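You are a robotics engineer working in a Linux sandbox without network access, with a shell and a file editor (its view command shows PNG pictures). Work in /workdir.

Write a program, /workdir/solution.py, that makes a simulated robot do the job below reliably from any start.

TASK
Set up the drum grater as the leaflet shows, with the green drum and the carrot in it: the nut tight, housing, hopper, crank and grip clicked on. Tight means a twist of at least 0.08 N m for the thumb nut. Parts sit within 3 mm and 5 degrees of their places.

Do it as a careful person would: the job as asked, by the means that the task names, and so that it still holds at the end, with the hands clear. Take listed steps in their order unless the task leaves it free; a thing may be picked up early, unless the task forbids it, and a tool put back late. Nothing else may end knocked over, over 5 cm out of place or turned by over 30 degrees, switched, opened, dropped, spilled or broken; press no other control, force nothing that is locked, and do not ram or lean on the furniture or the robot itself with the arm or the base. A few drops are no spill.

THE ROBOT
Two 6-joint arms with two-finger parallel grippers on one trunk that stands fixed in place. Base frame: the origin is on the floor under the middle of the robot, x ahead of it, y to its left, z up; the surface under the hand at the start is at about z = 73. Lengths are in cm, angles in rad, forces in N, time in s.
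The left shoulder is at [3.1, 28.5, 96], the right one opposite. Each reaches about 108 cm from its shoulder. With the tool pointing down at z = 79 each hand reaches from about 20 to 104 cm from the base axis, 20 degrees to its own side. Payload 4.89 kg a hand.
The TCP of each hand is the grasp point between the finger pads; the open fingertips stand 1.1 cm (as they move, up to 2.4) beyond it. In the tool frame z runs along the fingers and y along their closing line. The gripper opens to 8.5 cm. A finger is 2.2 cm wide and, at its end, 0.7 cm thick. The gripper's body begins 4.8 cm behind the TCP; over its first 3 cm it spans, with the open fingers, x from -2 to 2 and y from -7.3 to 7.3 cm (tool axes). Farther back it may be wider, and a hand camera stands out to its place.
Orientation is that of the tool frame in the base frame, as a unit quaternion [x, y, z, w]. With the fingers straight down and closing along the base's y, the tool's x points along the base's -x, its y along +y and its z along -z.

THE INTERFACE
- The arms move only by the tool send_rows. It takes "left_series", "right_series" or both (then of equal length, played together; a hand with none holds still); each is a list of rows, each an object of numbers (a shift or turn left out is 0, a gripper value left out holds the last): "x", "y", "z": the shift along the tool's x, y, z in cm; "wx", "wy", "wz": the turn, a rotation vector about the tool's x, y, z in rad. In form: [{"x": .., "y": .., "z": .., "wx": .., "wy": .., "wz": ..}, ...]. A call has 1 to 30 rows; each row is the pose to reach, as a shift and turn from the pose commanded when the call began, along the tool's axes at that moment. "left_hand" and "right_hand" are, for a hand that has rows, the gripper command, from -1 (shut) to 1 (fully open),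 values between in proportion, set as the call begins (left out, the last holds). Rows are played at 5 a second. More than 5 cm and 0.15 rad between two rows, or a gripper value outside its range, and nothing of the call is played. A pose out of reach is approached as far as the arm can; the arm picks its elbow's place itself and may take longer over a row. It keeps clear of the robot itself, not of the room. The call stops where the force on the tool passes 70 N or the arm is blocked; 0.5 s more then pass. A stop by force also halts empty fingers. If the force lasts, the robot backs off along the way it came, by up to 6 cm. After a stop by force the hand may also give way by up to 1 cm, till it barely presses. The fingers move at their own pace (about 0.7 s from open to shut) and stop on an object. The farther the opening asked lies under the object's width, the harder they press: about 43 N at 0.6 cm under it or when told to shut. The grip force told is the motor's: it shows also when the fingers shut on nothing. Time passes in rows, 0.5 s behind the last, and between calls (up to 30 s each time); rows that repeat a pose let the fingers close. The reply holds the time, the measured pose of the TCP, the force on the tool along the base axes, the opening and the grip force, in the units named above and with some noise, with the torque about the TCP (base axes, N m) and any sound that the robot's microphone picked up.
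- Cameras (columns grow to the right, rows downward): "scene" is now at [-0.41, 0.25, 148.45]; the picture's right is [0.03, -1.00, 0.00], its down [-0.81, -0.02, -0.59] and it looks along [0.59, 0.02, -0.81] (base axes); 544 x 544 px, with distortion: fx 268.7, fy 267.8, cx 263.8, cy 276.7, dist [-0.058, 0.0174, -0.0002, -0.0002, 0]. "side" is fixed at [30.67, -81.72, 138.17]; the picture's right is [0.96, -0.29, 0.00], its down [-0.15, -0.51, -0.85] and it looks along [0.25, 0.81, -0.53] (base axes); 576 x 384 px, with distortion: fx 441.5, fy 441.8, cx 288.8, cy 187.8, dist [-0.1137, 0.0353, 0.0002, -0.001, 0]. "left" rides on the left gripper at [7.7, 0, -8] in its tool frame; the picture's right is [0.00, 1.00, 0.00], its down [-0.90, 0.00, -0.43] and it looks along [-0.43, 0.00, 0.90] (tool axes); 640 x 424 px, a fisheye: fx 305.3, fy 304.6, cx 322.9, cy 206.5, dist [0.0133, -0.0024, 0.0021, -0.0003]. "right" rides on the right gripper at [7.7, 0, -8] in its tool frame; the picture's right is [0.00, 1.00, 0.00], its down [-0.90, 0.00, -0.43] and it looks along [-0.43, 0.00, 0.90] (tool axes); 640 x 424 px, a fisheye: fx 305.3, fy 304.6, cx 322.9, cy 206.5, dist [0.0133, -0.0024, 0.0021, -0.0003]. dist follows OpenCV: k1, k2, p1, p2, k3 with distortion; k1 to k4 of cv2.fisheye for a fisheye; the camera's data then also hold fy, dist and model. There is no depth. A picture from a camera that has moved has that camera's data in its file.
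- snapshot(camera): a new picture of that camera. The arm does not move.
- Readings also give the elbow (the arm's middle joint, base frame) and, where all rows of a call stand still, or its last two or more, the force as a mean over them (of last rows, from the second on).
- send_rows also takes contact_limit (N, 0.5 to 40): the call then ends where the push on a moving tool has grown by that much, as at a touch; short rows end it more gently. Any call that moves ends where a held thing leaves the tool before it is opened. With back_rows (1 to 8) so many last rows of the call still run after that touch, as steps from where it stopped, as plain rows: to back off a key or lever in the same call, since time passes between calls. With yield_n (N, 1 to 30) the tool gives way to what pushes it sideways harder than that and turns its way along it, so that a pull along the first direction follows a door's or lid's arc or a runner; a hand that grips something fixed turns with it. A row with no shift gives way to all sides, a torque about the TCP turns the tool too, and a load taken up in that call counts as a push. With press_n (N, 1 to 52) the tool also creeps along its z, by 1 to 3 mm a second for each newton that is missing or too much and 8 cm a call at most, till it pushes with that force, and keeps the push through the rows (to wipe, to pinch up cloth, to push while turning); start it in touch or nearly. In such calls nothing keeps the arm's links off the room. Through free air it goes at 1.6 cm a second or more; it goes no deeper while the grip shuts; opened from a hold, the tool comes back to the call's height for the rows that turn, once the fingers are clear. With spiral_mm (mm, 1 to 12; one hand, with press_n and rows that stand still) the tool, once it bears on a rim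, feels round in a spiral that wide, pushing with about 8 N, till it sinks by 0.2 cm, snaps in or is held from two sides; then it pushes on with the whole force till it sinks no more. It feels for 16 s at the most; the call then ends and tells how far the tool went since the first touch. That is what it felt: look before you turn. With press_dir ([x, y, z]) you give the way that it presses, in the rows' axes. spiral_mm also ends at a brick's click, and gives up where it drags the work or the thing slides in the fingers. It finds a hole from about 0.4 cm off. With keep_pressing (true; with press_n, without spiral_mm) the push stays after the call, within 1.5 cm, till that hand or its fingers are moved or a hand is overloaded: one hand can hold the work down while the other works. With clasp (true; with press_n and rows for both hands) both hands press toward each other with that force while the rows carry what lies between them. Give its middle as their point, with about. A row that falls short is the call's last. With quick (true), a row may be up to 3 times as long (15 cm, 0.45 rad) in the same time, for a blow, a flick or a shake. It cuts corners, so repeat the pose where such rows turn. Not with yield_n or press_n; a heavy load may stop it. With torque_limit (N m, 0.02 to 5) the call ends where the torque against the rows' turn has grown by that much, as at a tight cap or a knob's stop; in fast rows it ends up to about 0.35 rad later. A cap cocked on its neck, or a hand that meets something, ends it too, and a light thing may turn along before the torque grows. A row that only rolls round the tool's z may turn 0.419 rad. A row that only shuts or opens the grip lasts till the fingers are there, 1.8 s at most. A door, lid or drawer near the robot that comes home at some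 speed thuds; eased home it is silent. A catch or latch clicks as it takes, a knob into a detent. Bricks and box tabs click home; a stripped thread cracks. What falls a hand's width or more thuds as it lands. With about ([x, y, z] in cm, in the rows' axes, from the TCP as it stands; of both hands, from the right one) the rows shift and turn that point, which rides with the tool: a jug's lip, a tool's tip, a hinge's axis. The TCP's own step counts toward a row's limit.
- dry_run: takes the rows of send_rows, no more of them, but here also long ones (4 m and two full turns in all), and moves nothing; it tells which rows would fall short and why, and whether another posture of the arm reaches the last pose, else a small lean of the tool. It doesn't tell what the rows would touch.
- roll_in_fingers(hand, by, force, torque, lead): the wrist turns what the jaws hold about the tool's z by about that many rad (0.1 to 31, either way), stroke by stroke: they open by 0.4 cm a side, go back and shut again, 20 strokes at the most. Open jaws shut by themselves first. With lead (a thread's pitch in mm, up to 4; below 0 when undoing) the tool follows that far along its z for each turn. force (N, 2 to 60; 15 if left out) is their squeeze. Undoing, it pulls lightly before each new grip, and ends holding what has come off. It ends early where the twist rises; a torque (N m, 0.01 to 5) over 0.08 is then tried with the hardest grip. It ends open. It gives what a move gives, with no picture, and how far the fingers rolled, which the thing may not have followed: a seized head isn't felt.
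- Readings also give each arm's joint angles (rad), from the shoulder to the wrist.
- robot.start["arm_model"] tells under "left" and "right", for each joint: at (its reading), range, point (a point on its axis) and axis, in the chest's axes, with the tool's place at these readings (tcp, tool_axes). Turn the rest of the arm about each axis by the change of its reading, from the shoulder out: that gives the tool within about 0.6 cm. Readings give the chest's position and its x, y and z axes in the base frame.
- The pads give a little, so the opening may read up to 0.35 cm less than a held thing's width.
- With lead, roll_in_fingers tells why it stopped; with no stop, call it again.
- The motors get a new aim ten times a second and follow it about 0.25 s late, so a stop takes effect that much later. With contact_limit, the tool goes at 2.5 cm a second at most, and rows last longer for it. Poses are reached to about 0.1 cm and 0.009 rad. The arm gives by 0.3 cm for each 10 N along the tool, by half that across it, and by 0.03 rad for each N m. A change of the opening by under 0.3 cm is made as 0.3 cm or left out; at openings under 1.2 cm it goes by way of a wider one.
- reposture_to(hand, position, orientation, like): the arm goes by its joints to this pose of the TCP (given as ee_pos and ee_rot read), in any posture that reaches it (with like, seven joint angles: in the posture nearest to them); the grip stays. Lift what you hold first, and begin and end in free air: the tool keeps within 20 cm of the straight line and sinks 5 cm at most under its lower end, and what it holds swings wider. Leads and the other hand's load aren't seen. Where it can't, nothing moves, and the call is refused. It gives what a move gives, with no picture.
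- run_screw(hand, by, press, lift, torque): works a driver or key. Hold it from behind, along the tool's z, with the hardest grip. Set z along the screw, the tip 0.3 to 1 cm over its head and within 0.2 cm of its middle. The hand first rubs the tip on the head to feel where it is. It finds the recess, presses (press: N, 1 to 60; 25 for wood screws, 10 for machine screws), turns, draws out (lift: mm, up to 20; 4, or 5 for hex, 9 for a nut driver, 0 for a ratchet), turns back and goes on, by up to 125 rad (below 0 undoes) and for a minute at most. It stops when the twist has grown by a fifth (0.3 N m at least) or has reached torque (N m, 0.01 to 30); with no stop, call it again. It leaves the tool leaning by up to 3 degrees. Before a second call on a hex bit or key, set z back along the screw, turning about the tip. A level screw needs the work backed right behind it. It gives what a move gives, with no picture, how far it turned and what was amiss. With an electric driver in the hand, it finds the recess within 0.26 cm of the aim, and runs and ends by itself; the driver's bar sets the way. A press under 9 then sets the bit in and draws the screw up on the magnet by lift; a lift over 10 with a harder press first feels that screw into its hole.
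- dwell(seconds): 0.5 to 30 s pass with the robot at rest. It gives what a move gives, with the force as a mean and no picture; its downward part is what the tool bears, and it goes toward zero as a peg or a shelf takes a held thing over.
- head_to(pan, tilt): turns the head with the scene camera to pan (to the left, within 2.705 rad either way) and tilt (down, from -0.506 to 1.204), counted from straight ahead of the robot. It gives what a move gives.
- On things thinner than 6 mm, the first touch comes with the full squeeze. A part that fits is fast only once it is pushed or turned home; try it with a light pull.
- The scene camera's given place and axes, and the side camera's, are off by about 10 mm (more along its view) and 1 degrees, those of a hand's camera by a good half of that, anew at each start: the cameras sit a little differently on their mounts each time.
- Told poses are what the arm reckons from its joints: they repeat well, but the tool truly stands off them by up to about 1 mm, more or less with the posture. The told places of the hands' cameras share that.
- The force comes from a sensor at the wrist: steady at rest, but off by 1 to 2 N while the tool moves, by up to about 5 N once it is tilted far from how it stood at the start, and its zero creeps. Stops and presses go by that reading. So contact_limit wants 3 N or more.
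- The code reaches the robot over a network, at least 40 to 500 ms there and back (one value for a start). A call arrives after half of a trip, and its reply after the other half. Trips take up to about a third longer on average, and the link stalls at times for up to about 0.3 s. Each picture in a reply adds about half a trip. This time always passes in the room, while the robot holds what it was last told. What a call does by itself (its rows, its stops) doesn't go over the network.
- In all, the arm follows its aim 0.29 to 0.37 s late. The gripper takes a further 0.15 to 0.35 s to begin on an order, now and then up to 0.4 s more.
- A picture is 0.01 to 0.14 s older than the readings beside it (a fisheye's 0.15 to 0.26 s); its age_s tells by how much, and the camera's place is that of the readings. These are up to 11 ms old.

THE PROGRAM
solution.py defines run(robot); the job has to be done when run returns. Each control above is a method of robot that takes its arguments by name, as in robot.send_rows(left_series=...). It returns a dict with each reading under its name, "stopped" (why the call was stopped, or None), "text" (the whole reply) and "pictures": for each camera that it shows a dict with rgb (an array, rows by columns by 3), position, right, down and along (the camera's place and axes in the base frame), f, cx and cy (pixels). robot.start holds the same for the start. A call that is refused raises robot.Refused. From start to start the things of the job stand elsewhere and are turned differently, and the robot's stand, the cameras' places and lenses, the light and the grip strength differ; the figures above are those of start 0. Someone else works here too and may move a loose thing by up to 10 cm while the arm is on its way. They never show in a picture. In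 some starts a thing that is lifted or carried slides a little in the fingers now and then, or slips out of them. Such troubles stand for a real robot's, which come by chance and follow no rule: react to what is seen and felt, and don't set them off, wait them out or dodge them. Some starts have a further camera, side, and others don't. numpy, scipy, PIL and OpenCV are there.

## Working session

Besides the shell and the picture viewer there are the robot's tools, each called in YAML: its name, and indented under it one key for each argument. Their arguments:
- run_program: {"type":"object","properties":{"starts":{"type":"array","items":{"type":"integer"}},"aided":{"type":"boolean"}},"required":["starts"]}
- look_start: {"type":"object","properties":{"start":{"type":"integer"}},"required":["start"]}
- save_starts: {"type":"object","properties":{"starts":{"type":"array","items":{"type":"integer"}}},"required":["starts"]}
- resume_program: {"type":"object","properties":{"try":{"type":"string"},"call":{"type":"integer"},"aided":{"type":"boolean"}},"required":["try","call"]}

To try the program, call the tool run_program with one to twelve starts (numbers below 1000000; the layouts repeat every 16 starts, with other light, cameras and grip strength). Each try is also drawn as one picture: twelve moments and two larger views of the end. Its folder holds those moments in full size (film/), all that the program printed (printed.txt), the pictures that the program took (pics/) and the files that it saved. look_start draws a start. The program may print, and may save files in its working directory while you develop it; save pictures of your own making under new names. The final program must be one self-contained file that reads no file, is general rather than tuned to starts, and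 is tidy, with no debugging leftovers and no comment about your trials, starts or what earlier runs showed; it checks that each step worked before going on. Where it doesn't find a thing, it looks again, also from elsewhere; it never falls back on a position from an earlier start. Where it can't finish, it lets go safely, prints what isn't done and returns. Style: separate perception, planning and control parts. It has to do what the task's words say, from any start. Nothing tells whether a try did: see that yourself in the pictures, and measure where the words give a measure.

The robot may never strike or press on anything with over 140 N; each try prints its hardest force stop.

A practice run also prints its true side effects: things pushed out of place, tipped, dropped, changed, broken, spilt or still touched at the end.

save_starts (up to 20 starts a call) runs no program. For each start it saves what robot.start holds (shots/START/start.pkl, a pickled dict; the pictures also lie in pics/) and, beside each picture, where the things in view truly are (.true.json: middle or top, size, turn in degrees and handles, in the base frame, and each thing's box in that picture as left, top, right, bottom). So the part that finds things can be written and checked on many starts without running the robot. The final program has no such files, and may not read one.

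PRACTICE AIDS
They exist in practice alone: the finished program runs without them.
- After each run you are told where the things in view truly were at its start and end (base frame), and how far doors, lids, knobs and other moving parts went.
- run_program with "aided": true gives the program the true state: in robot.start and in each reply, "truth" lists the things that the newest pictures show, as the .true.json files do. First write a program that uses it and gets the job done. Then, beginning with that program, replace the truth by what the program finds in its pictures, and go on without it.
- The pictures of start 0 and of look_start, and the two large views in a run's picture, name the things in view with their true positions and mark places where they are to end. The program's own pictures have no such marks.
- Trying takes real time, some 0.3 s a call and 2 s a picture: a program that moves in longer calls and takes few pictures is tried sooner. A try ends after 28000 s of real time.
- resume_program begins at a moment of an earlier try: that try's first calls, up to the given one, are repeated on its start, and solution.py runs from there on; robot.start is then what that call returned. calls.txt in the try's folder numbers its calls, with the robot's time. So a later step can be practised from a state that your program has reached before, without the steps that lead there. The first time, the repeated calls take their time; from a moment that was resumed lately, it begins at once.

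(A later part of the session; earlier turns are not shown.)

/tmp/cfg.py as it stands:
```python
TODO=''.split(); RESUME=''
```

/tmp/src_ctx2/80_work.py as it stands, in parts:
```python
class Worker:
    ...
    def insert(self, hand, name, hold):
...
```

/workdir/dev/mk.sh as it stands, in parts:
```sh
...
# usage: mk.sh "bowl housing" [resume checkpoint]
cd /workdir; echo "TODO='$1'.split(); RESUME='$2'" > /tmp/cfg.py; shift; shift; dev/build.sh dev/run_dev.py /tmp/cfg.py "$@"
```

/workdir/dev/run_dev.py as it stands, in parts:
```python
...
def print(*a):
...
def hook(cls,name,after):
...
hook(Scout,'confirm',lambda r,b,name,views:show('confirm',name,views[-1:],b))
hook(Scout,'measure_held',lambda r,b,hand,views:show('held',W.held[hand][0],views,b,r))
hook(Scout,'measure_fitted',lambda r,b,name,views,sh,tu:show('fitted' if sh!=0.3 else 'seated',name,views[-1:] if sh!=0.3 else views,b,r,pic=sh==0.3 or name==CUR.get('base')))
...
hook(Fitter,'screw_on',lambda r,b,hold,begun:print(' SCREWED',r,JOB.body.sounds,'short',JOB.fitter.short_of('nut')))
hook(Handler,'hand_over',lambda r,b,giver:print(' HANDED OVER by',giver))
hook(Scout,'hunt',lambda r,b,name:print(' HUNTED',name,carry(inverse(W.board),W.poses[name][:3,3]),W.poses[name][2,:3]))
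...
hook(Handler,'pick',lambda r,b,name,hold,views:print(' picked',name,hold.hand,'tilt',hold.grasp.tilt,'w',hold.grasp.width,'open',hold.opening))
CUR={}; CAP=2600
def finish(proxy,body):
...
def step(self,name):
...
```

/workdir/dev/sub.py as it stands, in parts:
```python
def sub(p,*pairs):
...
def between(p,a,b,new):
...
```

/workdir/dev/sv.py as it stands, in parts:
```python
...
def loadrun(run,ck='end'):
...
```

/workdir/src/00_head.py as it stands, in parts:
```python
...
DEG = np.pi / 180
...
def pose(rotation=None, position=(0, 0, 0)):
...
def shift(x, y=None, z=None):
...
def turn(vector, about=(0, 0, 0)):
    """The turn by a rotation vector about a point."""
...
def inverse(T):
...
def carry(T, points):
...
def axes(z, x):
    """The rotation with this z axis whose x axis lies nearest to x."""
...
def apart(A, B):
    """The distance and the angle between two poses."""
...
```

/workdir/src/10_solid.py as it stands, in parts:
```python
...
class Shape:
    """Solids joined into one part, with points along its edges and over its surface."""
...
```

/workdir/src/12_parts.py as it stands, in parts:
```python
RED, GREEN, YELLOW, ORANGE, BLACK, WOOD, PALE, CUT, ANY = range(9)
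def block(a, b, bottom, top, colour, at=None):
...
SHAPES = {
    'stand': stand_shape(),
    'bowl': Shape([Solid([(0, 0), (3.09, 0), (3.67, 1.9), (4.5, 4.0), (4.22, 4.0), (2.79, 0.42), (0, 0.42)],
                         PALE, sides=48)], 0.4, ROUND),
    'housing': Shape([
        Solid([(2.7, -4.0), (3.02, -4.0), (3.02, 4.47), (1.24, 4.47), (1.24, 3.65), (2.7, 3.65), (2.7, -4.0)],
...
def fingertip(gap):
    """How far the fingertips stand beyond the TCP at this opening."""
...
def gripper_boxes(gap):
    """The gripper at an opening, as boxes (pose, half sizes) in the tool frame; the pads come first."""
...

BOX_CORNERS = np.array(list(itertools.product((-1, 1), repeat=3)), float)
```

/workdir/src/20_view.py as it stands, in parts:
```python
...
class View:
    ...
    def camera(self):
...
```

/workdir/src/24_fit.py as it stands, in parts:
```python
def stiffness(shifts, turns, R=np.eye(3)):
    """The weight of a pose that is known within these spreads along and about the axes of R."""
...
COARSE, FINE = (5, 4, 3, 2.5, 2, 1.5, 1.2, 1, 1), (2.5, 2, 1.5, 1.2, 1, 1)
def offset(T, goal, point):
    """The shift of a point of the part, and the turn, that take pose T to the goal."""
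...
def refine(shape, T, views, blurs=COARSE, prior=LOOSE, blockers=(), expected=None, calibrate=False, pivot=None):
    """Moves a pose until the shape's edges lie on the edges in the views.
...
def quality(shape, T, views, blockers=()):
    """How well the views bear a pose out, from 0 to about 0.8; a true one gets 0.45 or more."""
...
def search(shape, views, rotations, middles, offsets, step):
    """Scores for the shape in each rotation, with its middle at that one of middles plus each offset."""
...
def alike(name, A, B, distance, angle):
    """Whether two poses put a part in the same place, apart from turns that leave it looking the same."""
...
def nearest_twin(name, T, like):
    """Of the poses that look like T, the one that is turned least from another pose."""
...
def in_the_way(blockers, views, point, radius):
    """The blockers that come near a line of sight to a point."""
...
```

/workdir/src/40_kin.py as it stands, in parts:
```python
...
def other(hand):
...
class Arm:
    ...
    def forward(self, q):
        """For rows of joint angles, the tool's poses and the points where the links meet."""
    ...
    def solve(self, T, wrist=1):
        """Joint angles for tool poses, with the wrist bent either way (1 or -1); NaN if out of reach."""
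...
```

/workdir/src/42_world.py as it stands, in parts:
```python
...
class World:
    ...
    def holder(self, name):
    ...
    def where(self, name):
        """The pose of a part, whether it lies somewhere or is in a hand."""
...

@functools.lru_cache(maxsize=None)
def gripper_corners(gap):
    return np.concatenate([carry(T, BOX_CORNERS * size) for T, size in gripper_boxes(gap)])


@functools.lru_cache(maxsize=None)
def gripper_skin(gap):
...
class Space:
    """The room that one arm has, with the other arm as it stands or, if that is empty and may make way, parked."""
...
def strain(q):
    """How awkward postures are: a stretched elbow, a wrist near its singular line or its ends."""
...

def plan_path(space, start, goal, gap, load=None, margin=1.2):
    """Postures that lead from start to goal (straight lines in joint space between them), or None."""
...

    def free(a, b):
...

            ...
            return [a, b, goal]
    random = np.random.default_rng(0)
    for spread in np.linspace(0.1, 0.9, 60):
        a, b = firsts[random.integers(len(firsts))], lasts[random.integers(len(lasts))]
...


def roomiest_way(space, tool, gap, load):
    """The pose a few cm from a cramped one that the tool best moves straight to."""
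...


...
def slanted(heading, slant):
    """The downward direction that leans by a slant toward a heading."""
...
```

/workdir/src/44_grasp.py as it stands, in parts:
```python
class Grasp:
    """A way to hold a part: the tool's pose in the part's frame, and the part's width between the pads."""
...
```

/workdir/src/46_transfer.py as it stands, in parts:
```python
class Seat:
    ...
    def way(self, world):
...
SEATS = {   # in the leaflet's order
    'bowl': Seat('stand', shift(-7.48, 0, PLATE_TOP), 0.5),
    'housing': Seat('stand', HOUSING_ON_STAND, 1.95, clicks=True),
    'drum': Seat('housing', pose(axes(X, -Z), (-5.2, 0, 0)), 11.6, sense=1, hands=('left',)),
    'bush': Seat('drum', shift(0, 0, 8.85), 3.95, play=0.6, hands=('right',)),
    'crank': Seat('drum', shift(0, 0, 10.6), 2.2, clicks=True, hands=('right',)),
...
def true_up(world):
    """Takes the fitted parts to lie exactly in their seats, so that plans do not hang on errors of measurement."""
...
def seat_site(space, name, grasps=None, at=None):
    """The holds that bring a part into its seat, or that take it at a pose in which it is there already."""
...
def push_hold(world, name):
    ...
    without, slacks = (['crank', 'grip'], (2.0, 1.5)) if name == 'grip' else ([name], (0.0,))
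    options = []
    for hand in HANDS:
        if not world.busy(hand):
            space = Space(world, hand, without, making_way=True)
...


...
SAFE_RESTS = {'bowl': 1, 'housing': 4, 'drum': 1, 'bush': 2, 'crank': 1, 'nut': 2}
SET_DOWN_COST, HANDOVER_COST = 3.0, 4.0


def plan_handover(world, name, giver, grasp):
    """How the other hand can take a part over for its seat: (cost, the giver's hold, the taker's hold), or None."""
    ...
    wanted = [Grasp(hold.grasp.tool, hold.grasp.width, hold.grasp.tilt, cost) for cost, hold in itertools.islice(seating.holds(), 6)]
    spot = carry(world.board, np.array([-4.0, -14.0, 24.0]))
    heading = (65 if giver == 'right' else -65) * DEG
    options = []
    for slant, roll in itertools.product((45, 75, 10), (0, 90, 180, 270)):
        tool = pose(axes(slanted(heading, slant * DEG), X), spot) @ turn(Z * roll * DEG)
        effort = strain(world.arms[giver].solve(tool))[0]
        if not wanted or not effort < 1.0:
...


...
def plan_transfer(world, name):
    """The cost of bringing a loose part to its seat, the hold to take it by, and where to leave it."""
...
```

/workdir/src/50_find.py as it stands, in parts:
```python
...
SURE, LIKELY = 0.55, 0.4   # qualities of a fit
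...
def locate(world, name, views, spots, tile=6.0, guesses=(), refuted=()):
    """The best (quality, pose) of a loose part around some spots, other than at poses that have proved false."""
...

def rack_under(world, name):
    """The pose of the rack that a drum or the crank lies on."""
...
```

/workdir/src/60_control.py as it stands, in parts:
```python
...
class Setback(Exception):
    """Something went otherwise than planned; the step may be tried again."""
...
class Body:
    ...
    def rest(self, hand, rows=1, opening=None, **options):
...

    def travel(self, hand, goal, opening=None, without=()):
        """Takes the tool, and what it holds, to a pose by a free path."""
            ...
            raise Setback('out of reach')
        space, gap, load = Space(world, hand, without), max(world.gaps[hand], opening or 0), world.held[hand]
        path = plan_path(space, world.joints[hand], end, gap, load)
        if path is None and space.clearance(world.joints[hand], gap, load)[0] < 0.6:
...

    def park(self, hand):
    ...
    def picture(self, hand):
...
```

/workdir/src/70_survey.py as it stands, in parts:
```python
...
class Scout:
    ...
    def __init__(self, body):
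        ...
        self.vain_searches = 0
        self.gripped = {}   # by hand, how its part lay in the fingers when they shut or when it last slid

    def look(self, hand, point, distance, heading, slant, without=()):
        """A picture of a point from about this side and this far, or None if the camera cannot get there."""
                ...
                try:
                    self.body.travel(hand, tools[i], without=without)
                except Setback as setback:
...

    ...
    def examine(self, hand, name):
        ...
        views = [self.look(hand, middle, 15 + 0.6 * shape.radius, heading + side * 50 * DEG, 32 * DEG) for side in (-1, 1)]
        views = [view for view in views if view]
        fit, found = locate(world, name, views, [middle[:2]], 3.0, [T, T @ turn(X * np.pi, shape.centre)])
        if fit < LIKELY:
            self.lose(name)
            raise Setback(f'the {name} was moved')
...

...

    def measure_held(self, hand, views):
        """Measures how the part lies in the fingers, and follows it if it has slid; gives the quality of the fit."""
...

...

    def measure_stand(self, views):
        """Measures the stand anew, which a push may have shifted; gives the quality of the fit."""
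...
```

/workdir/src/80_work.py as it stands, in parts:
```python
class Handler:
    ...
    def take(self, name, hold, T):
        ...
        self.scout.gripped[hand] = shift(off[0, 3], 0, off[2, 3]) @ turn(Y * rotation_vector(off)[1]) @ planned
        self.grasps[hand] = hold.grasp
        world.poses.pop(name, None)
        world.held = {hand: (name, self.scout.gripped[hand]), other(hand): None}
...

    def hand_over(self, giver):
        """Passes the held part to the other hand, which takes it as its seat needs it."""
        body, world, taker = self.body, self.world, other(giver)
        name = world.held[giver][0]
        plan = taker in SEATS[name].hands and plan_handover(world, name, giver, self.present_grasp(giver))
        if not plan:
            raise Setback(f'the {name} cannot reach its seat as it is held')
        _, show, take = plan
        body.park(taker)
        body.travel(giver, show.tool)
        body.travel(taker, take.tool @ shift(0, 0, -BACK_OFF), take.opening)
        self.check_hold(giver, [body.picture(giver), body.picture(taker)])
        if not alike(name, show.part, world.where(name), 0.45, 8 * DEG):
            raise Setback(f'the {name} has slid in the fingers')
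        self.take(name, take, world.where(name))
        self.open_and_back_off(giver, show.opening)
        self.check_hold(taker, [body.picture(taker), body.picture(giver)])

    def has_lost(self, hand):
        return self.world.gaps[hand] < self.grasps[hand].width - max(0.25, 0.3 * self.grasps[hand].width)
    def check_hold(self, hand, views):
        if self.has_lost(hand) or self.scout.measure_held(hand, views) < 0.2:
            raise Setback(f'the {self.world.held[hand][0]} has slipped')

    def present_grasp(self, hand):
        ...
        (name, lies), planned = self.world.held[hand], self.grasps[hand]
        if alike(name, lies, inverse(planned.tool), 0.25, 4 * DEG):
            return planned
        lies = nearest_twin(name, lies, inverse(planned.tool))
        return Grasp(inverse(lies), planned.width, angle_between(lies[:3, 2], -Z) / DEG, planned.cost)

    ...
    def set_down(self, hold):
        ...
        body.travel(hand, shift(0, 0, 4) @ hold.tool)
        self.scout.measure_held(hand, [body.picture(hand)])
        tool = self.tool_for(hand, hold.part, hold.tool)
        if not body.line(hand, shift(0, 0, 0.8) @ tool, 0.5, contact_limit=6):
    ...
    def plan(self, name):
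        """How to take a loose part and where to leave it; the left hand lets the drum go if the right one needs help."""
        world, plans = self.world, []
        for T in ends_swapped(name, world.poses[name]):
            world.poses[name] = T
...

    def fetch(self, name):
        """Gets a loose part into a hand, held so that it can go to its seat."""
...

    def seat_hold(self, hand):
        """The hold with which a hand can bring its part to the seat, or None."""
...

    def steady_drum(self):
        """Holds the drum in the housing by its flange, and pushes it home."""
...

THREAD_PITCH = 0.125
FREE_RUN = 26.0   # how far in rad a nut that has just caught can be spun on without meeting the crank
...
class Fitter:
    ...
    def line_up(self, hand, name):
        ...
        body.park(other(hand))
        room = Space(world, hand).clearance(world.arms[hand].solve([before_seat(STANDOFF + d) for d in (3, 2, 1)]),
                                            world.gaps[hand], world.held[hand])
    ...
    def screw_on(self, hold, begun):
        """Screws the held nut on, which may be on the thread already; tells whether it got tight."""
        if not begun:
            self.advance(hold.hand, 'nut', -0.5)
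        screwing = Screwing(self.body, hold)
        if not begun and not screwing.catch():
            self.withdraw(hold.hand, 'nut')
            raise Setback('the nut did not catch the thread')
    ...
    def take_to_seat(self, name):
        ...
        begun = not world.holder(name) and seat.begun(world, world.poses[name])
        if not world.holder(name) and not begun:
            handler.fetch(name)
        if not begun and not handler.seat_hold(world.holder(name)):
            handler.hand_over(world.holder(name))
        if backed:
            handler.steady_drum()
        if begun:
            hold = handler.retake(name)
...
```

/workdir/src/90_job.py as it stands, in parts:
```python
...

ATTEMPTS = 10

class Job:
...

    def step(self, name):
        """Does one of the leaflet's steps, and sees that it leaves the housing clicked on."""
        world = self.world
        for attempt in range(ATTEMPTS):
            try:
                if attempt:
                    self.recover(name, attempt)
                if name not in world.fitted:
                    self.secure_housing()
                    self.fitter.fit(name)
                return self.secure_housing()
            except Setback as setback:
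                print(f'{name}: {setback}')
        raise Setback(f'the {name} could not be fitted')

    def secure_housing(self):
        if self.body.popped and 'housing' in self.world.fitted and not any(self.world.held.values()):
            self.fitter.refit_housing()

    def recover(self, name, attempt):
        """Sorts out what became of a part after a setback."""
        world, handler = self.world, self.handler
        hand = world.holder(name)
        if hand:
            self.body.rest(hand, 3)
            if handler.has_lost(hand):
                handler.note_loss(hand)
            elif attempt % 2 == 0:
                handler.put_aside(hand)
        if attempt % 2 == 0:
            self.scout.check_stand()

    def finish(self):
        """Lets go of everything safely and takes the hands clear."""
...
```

```bash
cd /workdir; cat > /tmp/e.py <<'EOF'
exec(open('/workdir/dev/sub.py').read())
between('src/42_world.py',"    random = np.random.default_rng(0)\n    for spread","def roomiest_way",'''    chain = grow_trees(arm, [[start, q] for q in firsts], [[goal, q] for q in lasts], free)
    path = []
    while chain and len(chain) > 1:
        chain = chain[next((k for k in range(len(chain) - 1, 1, -1) if free(chain[0], chain[k])), 1):]
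        path.append(chain[0])
    return path or None


def grow_trees(arm, forward, backward, free):
    """Grows chains of postures from both ends by random free steps until two meet; gives the joined chain, or None."""
    random, trees = np.random.default_rng(0), (forward, backward)
    weights = np.array([1, 1, 0.8, 0.4, 0.4, 0.25])
    start, goal = forward[0][0], backward[0][0]

    def nearest(tree, q):
        return min(tree, key=lambda chain: np.linalg.norm(weights * (chain[-1] - q)))

    for n, spread in enumerate(np.linspace(0.1, 0.5, 900)):
        aim = start + random.uniform() * (goal - start) + random.normal(0, spread, 6) / np.sqrt(weights)
        aim[1] -= 0.5 * spread
        chain = nearest(trees[n % 2], aim)
        q = chain[-1] + (aim - chain[-1]) * min(1, 0.35 / np.linalg.norm(weights * (aim - chain[-1])))
        if q[4] > 0.25 and np.allclose(arm.solve(arm.forward(q)[0])[0], q, atol=1e-3) and free(chain[-1], q):
            trees[n % 2].append(chain + [q])
            meeting = nearest(trees[1 - n % 2], q)
            if free(q, meeting[-1]):
                return (chain + [q] + meeting[::-1])[::-1 if n % 2 else 1]
    return None


''')
sub('src/12_parts.py',("BOX_CORNERS = ",'''@functools.lru_cache(maxsize=None)
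def gripper_shape(gap):
    return Shape([block(a, b, -c, c, ANY, T) for T, (a, b, c) in gripper_boxes(gap)], 3.0)


BOX_CORNERS = '''))
sub('src/50_find.py',("def rack_under(",'''def slid_poses(name, lies, gap):
    """The poses in the tool frame to which a part can slide and turn between the pads while they stay this far apart."""
    skin = carry(lies, SHAPES[name].skin)
    skin = skin[np.abs(skin[:, 1]) < gap / 2 + 1.4]
    skin = skin[::1 + len(skin) // 700]
    steps, tip = np.arange(-3, 3.1, 0.3), fingertip(gap)
    shifts = np.array(list(itertools.product(steps, (0,), steps)))
    poses = []
    for angle in np.arange(-48, 49, 6) * DEG:
        turned = turn(Y * angle, Z * 1.5)
        x, y, z = (carry(turned, skin) + shifts[:, None]).transpose(2, 0, 1)
        pinched = (np.abs(x) < 1.1) & (z < tip) & (z > tip - 3.8)
        width = y.max(axis=1, where=pinched, initial=-9) - y.min(axis=1, where=pinched, initial=9)
        in_palm = ((np.abs(x) < 1.5) & (np.abs(y) < 2.3) & (z < -4.9)).any(axis=1)
        poses += [shift(s) @ turned @ lies for s in shifts[(np.abs(width - gap) < 0.45) & ~in_palm]]
    return np.reshape(poses, (-1, 4, 4))


def slid_candidates(name, tool, lies, gap, views, count=8):
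    """The likeliest poses of a part that has slid in the fingers."""
    shape, kept = SHAPES[name], []
    poses = tool @ slid_poses(name, lies, gap)
    if len(poses):
        scores = search(shape, views, poses[:, :3, :3], poses[:, :3, :3] @ shape.centre + poses[:, :3, 3], np.zeros((1, 3)), 0.3)
        for T in poses[np.argsort(-scores[:, 0])[:40 * count]]:
            if len(kept) < count and not any(alike(name, T, K, 0.55, 13 * DEG) for K in kept):
                kept.append(T)
    return kept


def rack_under('''))
between('src/70_survey.py',"    def measure_held(","    def measure_stand(",'''    def fit_held(self, hand, views, start, shifts, turns):
        """(quality, pose) of a held part near a pose, within spreads across, along the closing line, and along the sight."""
        world = self.world
        name, tool = world.held[hand][0], self.body.tool(hand)
        blockers = in_the_way(world.blockers(name), views, tool[:3, 3], SHAPES[name].radius)
        if len(views) > 1:
            blockers.append((gripper_shape(round(world.gaps[hand], 1)), tool))
        pads = carry(tool, Z * 1.5)
        prior = stiffness(shifts, turns, axes(pads - views[0].camera[:3, 3], tool[:3, 0]))
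        T = refine(SHAPES[name], start, views, COARSE, prior, blockers, pivot=carry(inverse(start), pads))
        return quality(SHAPES[name], T, views, blockers), T

    def fit_unslid(self, hand, views):
        return self.fit_held(hand, views, self.body.tool(hand) @ self.gripped[hand],
                             (0.08, 0.05, 0.025 * len(views)), (0.008, 0.015, 0.012))

    def fit_slid(self, hand, views):
        tool, name = self.body.tool(hand), self.world.held[hand][0]
        guesses = [tool @ self.gripped[hand]] + slid_candidates(name, tool, self.gripped[hand], self.world.gaps[hand], views)
        return max((self.fit_held(hand, views, T, (0.4, 0.1, 0.4), (0.05, 0.3, 0.05)) for T in guesses), key=lambda r: r[0])

    def follow_held(self, hand, views):
        """Measures how the part lies in the fingers; tells whether that is still about as it was."""
        name, tool = self.world.held[hand][0], self.body.tool(hand)
        fit, T = self.fit_unslid(hand, views)
        slid = False
        if fit < self.usual_fit[hand] - 0.1 or not alike(name, tool @ self.gripped[hand], T, 0.2, 3 * DEG):
            best = self.fit_slid(hand, views)
            slid = best[0] > fit + 0.08 or fit < 0.3
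            T = best[1] if slid else T
        self.world.held[hand] = name, inverse(tool) @ T
        return not slid

    def find_held(self, hand):
        """Finds out with both hands' cameras how a part lies in the fingers; tells whether it was seen there."""
        body, world = self.body, self.world
        name = world.held[hand][0]
        body.park(other(hand))
        tools = showing_poses(world, hand)
        q = world.arms[hand].solve(tools)
        body.travel(hand, tools[np.nanargmin(strain(q) + 0.2 * np.abs(q - world.joints[hand]).sum(axis=1))], margin=2.4)
        middle = carry(world.where(name), SHAPES[name].centre)
        views = list(filter(None, [self.look(other(hand), middle, 16 + SHAPES[name].radius, FACING[other(hand)], 65 * DEG)]))
        views.insert(0, body.picture(hand))
        unslid, slid = self.fit_unslid(hand, views), self.fit_slid(hand, views)
        fit, T = slid if slid[0] > unslid[0] + 0.03 else unslid
        self.gripped[hand] = inverse(body.tool(hand)) @ T
        self.usual_fit[hand] = self.fit_unslid(hand, views[:1])[0]
        world.held[hand] = name, self.gripped[hand]
        return fit > LIKELY

''')
sub('src/70_survey.py',("when it last slid\n","when it last slid\n        self.usual_fit = {}   # by hand, how good a fit its own camera gives of that\n"),
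("""        views = [view for view in views if view]
        fit, found = locate(""","""        views = [view for view in views if view]
        if not views:
            raise Setback(f'no camera gets near the {name}')
        fit, found = locate("""))
sub('src/46_transfer.py',("""    spot = carry(world.board, np.array([-4.0, -14.0, 24.0]))
    heading = (65 if giver == 'right' else -65) * DEG
    options = []
    for slant, roll in itertools.product((45, 75, 10), (0, 90, 180, 270)):
        tool = pose(axes(slanted(heading, slant * DEG), X), spot) @ turn(Z * roll * DEG)
""","""    options = []
    for tool in showing_poses(world, giver):
"""),("def plan_handover(",'''def showing_poses(world, hand):
    """Tool poses in which a hand holds a part out to the other one, over the free front of the board."""
    spot = carry(world.board, np.array([-4.0, -14.0, 24.0]))
    return [pose(axes(slanted(FACING[hand], slant * DEG), X), spot) @ turn(Z * roll * DEG)
            for slant, roll in itertools.product((45, 75, 10), (0, 90, 180, 270))]


def plan_handover('''),
("SET_DOWN_COST, HANDOVER_COST = 3.0, 4.0\n","SET_DOWN_COST, HANDOVER_COST = 3.0, 4.0\nFACING = {'left': -65 * DEG, 'right': 65 * DEG}   # the headings with which the hands face each other\n"))
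sub('src/60_control.py',("def travel(self, hand, goal, opening=None, without=()):","def travel(self, hand, goal, opening=None, margin=1.2):"),
("Space(world, hand, without), max(","Space(world, hand), max("),("end, gap, load)","end, gap, load, margin)"))
sub('src/42_world.py',("def plan_path(space, start, goal, gap, load=None, margin=1.2):","def plan_path(space, start, goal, gap, load, margin):"))
sub('src/70_survey.py',("def look(self, hand, point, distance, heading, slant, without=()):","def look(self, hand, point, distance, heading, slant):"),
("Space(world, hand, without)","Space(world, hand)"),("self.body.travel(hand, tools[i], without=without)","self.body.travel(hand, tools[i])"))
sub('src/80_work.py',
("        self.grasps[hand] = hold.grasp\n","        self.grasps[hand], self.scout.usual_fit[hand] = hold.grasp, 0.65\n"),
("""    def hand_over(self, giver):
        \"\"\"Passes the held part to the other hand, which takes it as its seat needs it.\"\"\"
""","""    def hand_over(self, giver):
        \"\"\"Passes the held part to the other hand, which takes it as its seat needs it; tells whether that is possible.\"\"\"
"""),
("""        if not plan:
            raise Setback(f'the {name} cannot reach its seat as it is held')
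        _, show, take = plan
""","""        if not plan:
            return False
        _, show, take = plan
        self.release_drum()
"""),
("""        if not alike(name, show.part, world.where(name), 0.45, 8 * DEG):
            raise Setback(f'the {name} has slid in the fingers')
""",""),
("""body.picture(taker), body.picture(giver)])
""","""body.picture(taker), body.picture(giver)])
        return True
"""),
("""        if self.has_lost(hand) or self.scout.measure_held(hand, views) < 0.2:
            raise Setback(f'the {self.world.held[hand][0]} has slipped')
""","""        if self.has_lost(hand):
            raise Setback(f'the {self.world.held[hand][0]} has slipped out of the fingers')
        if not self.scout.follow_held(hand, views):
            raise Setback(f'the {self.world.held[hand][0]} has slid in the fingers')

    def look_over(self, hand):
        \"\"\"Finds out whether and how a hand still holds its part; tells whether that is known now.\"\"\"
        self.body.rest(hand, 3)
        seen = not self.has_lost(hand) and self.scout.find_held(hand)
        if self.has_lost(hand):
            self.note_loss(hand)
        elif self.world.gaps[hand] < self.grasps[hand].width - 0.25:
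            self.grasps[hand] = self.present_grasp(hand)
        return seen
"""),
("""        if alike(name, lies, inverse(planned.tool), 0.25, 4 * DEG):
            return planned
        lies = nearest_twin(name, lies, inverse(planned.tool))
        return Grasp(inverse(lies), planned.width,""","""        if alike(name, lies, inverse(planned.tool), 0.25, 4 * DEG):
            return planned
        lies = nearest_twin(name, lies, inverse(planned.tool))
        return Grasp(inverse(lies), min(planned.width, self.world.gaps[hand] + 0.1),"""),
("""        self.scout.measure_held(hand, [body.picture(hand)])
        tool =""","""        if self.has_lost(hand):
            raise Setback(f'the {self.world.held[hand][0]} has slipped out of the fingers')
        self.scout.follow_held(hand, [body.picture(hand)])
        tool ="""),
("""        \"\"\"How to take a loose part and where to leave it; the left hand lets the drum go if the right one needs help.\"\"\"
        world, plans = self.world, []
""","""        \"\"\"How to take a loose part and where to leave it; the left hand lets the drum go if it is needed or in the way.\"\"\"
        world, plans = self.world, []
        if carry(inverse(world.stand), world.poses[name][:3, 3])[0] < -3:
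            self.release_drum()
"""))
between('src/80_work.py',"    def fetch(self, name):","    def seat_hold(",'''    def take_up(self, name):
        """Takes a loose part up; gives where it is to be left."""
        world = self.world
        take, leave = self.plan(name)
        planned = world.poses[name]
        views = self.scout.examine(take.hand if take else self.scout.free_hand(planned[:3, 3]), name)
        if self.scout.review(name, views) or not take or not alike(name, planned, world.poses[name], 0.4, 5 * DEG):
            take, leave = self.plan(name)
        if not take:
            raise Setback(f'there is no way to take the {name}')
        self.pick(name, take, views)
        return leave

    def fetch(self, name):
        """Gets a part into a hand, held so that it can go to its seat."""
        world = self.world
        for _ in range(5):
            leave = None if world.holder(name) else self.take_up(name)
            hand = world.holder(name)
            if isinstance(leave, Hold):
                self.set_down(leave)
            elif leave != 'other hand' and self.seat_hold(hand) or self.hand_over(hand):
                return
            else:
                self.put_aside(hand)
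        raise Setback(f'the {name} cannot be held as its seat needs it')

''')
between('src/80_work.py',"    def steady_drum(self):","THREAD_PITCH =",'''    def steady_drum(self, name):
        """Holds the drum in the housing by its flange, and pushes it home, for a part that goes on at its other end."""
        if not self.world.steadying:
            self.scout.measure_base(name, self.scout.look_at_seat('bush'))
            true_up(self.world)
            hold = self.retake('drum')
            self.grip('drum', hold, hold.tool)
            self.world.steadying = True
        self.body.press('left', SEATS['drum'].way(self.world), 4, 4)


''')
sub('src/80_work.py',("""        if not world.holder(name) and not begun:
            handler.fetch(name)
        if not begun and not handler.seat_hold(world.holder(name)):
            handler.hand_over(world.holder(name))
        if backed:
            handler.steady_drum()
""","""        if not begun:
            handler.fetch(name)
        if backed:
            handler.steady_drum(name)
"""))
between('src/90_job.py',"    def step(self, name):","    def finish(self):",'''    def step(self, name):
        """Does one of the leaflet's steps, and sees that it leaves the housing clicked on."""
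        setbacks = []
        while len(setbacks) < ATTEMPTS:
            try:
                if setbacks:
                    self.recover(name, afresh=setbacks.count(setbacks[-1]) % 2 == 0)
                if name not in self.world.fitted:
                    self.secure_housing()
                    self.fitter.fit(name)
                return self.secure_housing()
            except Setback as setback:
                setbacks.append(str(setback))
                print(f'{name}: {setback}')
        raise Setback(f'the {name} could not be fitted')

    def secure_housing(self):
        if self.body.popped and 'housing' in self.world.fitted and not any(self.world.held.values()):
            self.fitter.refit_housing()

    def recover(self, name, afresh):
        """Sorts out what became of a part after a setback. To begin afresh, it is set down and the stand is looked at."""
        handler, hand = self.handler, self.world.holder(name)
        handler.release_drum()
        if hand and (not handler.look_over(hand) or afresh) and self.world.held[hand]:
            handler.put_aside(hand)
        if afresh:
            self.scout.check_stand()

''')
sub('src/90_job.py',("ATTEMPTS = 10","ATTEMPTS = 14"))
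sub('dev/run_dev.py',("hook(Scout,'measure_held',lambda r,b,hand,views:show('held',W.held[hand][0],views,b,r))",
"""hook(Scout,'follow_held',lambda r,b,hand,views:show('held' if r else 'SLID',W.held[hand][0],views,b))
_fs=Scout.fit_slid
def fs(self,hand,views):
    r=_fs(self,hand,views); CUR['views']=views; u=self.fit_unslid(hand,views); d=offset(self.gripped[hand],inverse(W.tools[hand])@r[1],carry(inverse(self.gripped[hand]),Z*1.5))
    print(' fit_slid',len(views),'views unslid %.2f slid %.2f'%(u[0],r[0]),'by',d[:3].round(2),(d[3:]/DEG).round(0),'gap',W.gaps[hand]); return r
Scout.fit_slid=fs
hook(Scout,'find_held',lambda r,b,hand:show('FOUND' if r else 'NOTFOUND',W.held[hand][0],CUR['views'],b))"""),
("CAP=2600","CAP=4200"),("' HANDED OVER by',giver","' HANDED OVER by',giver,r"))
EOF
python3 /tmp/e.py; grep -n "without\|measure_held" src/*.py | cut -c1-140; cat > /tmp/a.py <<'EOF'
exec(open('/workdir/dev/sv.py').read())
w,V=loadrun('019_start16','bush'); true_up(w)
p=plan_transfer(w,'bush'); h=p[1]; print(p[0],h.grasp.tilt,p[2])
w.poses.pop('bush'); w.held['right']=('bush',inverse(h.grasp.tool)); w.gaps['right']=3.2
arm=w.arms['right']; w.joints['right']=arm.solve(shift(0,0,4)@h.tool)[0]
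S=seat_site(Space(w,'right',making_way=True),'bush',[h.grasp]).best(); seat=SEATS['bush']
sp=Space(w,'right')
q=arm.solve(shift(-seat.way(w)*(seat.lead+5))@S.tool)[0]
t=time.time(); P=plan_path(sp,w.joints['right'],q,3.2,w.held['right'],1.2); print(P,time.time()-t)
print(carry(inverse(w.stand),arm.forward(P)[0][:,:3,3]))
EOF
OPENBLAS_NUM_THREADS=1 python3 /tmp/a.py
```

```text
src/42_world.py:60:    def things(self, without=()):
src/42_world.py:62:        return [(SHAPES[name.split(':')[0]], T) for name, T in self.poses.items() if name not in without]
src/42_world.py:124:    def __init__(self, world, hand, without=(), making_way=False):
src/42_world.py:131:        clouds = [carry(where, shape.skin) for shape, where in world.things(without)]
src/42_world.py:133:        if held and held[0] not in without:
src/44_grasp.py:76:    """Grasps that make a part click on without trusting to friction.
src/46_transfer.py:156:    without, slacks = (['crank', 'grip'], (2.0, 1.5)) if name == 'grip' else ([name], (0.0,))
src/46_transfer.py:160:            space = Space(world, hand, without, making_way=True)
src/60_control.py:55:        """Rests to learn what the hands feel without a load, and begins to listen anew."""
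src/80_work.py:218:FREE_RUN = 26.0   # how far in rad a nut that has just caught can be spun on without meeting the crank
2.3893249525137925 60 seat
[array([0.783, 0.487, 1.517, 1.967, 1.551, 0.766]), array([ 0.506,  0.19 ,  1.97 ,  1.765,  1.278, -0.763]), array([-0.009,  0.577,  1.558,  1.875,  1.05 , -1.58 ])] 1.7261085510253906
[[-15.407 -24.481  18.456]
 [  2.323 -34.508  16.584]
 [ 15.065   0.368  13.602]]
```

```bash
cd /workdir && ls && wc -l src/*.py && cat dev/build.sh dev/mk.sh
```

```text
__pycache__
dev
pics
runs
shots
solution.py
src
start0
tab.py
    80 src/00_head.py
   146 src/10_solid.py
   131 src/12_parts.py
   172 src/20_view.py
   221 src/24_fit.py
    73 src/40_kin.py
   305 src/42_world.py
    91 src/44_grasp.py
   324 src/46_transfer.py
   143 src/50_find.py
   171 src/60_control.py
   313 src/70_survey.py
   505 src/80_work.py
    81 src/90_job.py
  2756 total
#!/bin/bash
# usage: build.sh [extra file appended]
cd /workdir; cat src/[0-9]*.py > solution.py; for f in "$@"; do cat $f >> solution.py; done; python3 -m py_compile solution.py
#!/bin/bash
# usage: mk.sh "bowl housing" [resume checkpoint]
cd /workdir; echo "TODO='$1'.split(); RESUME='$2'" > /tmp/cfg.py; shift; shift; dev/build.sh dev/run_dev.py /tmp/cfg.py "$@"
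```

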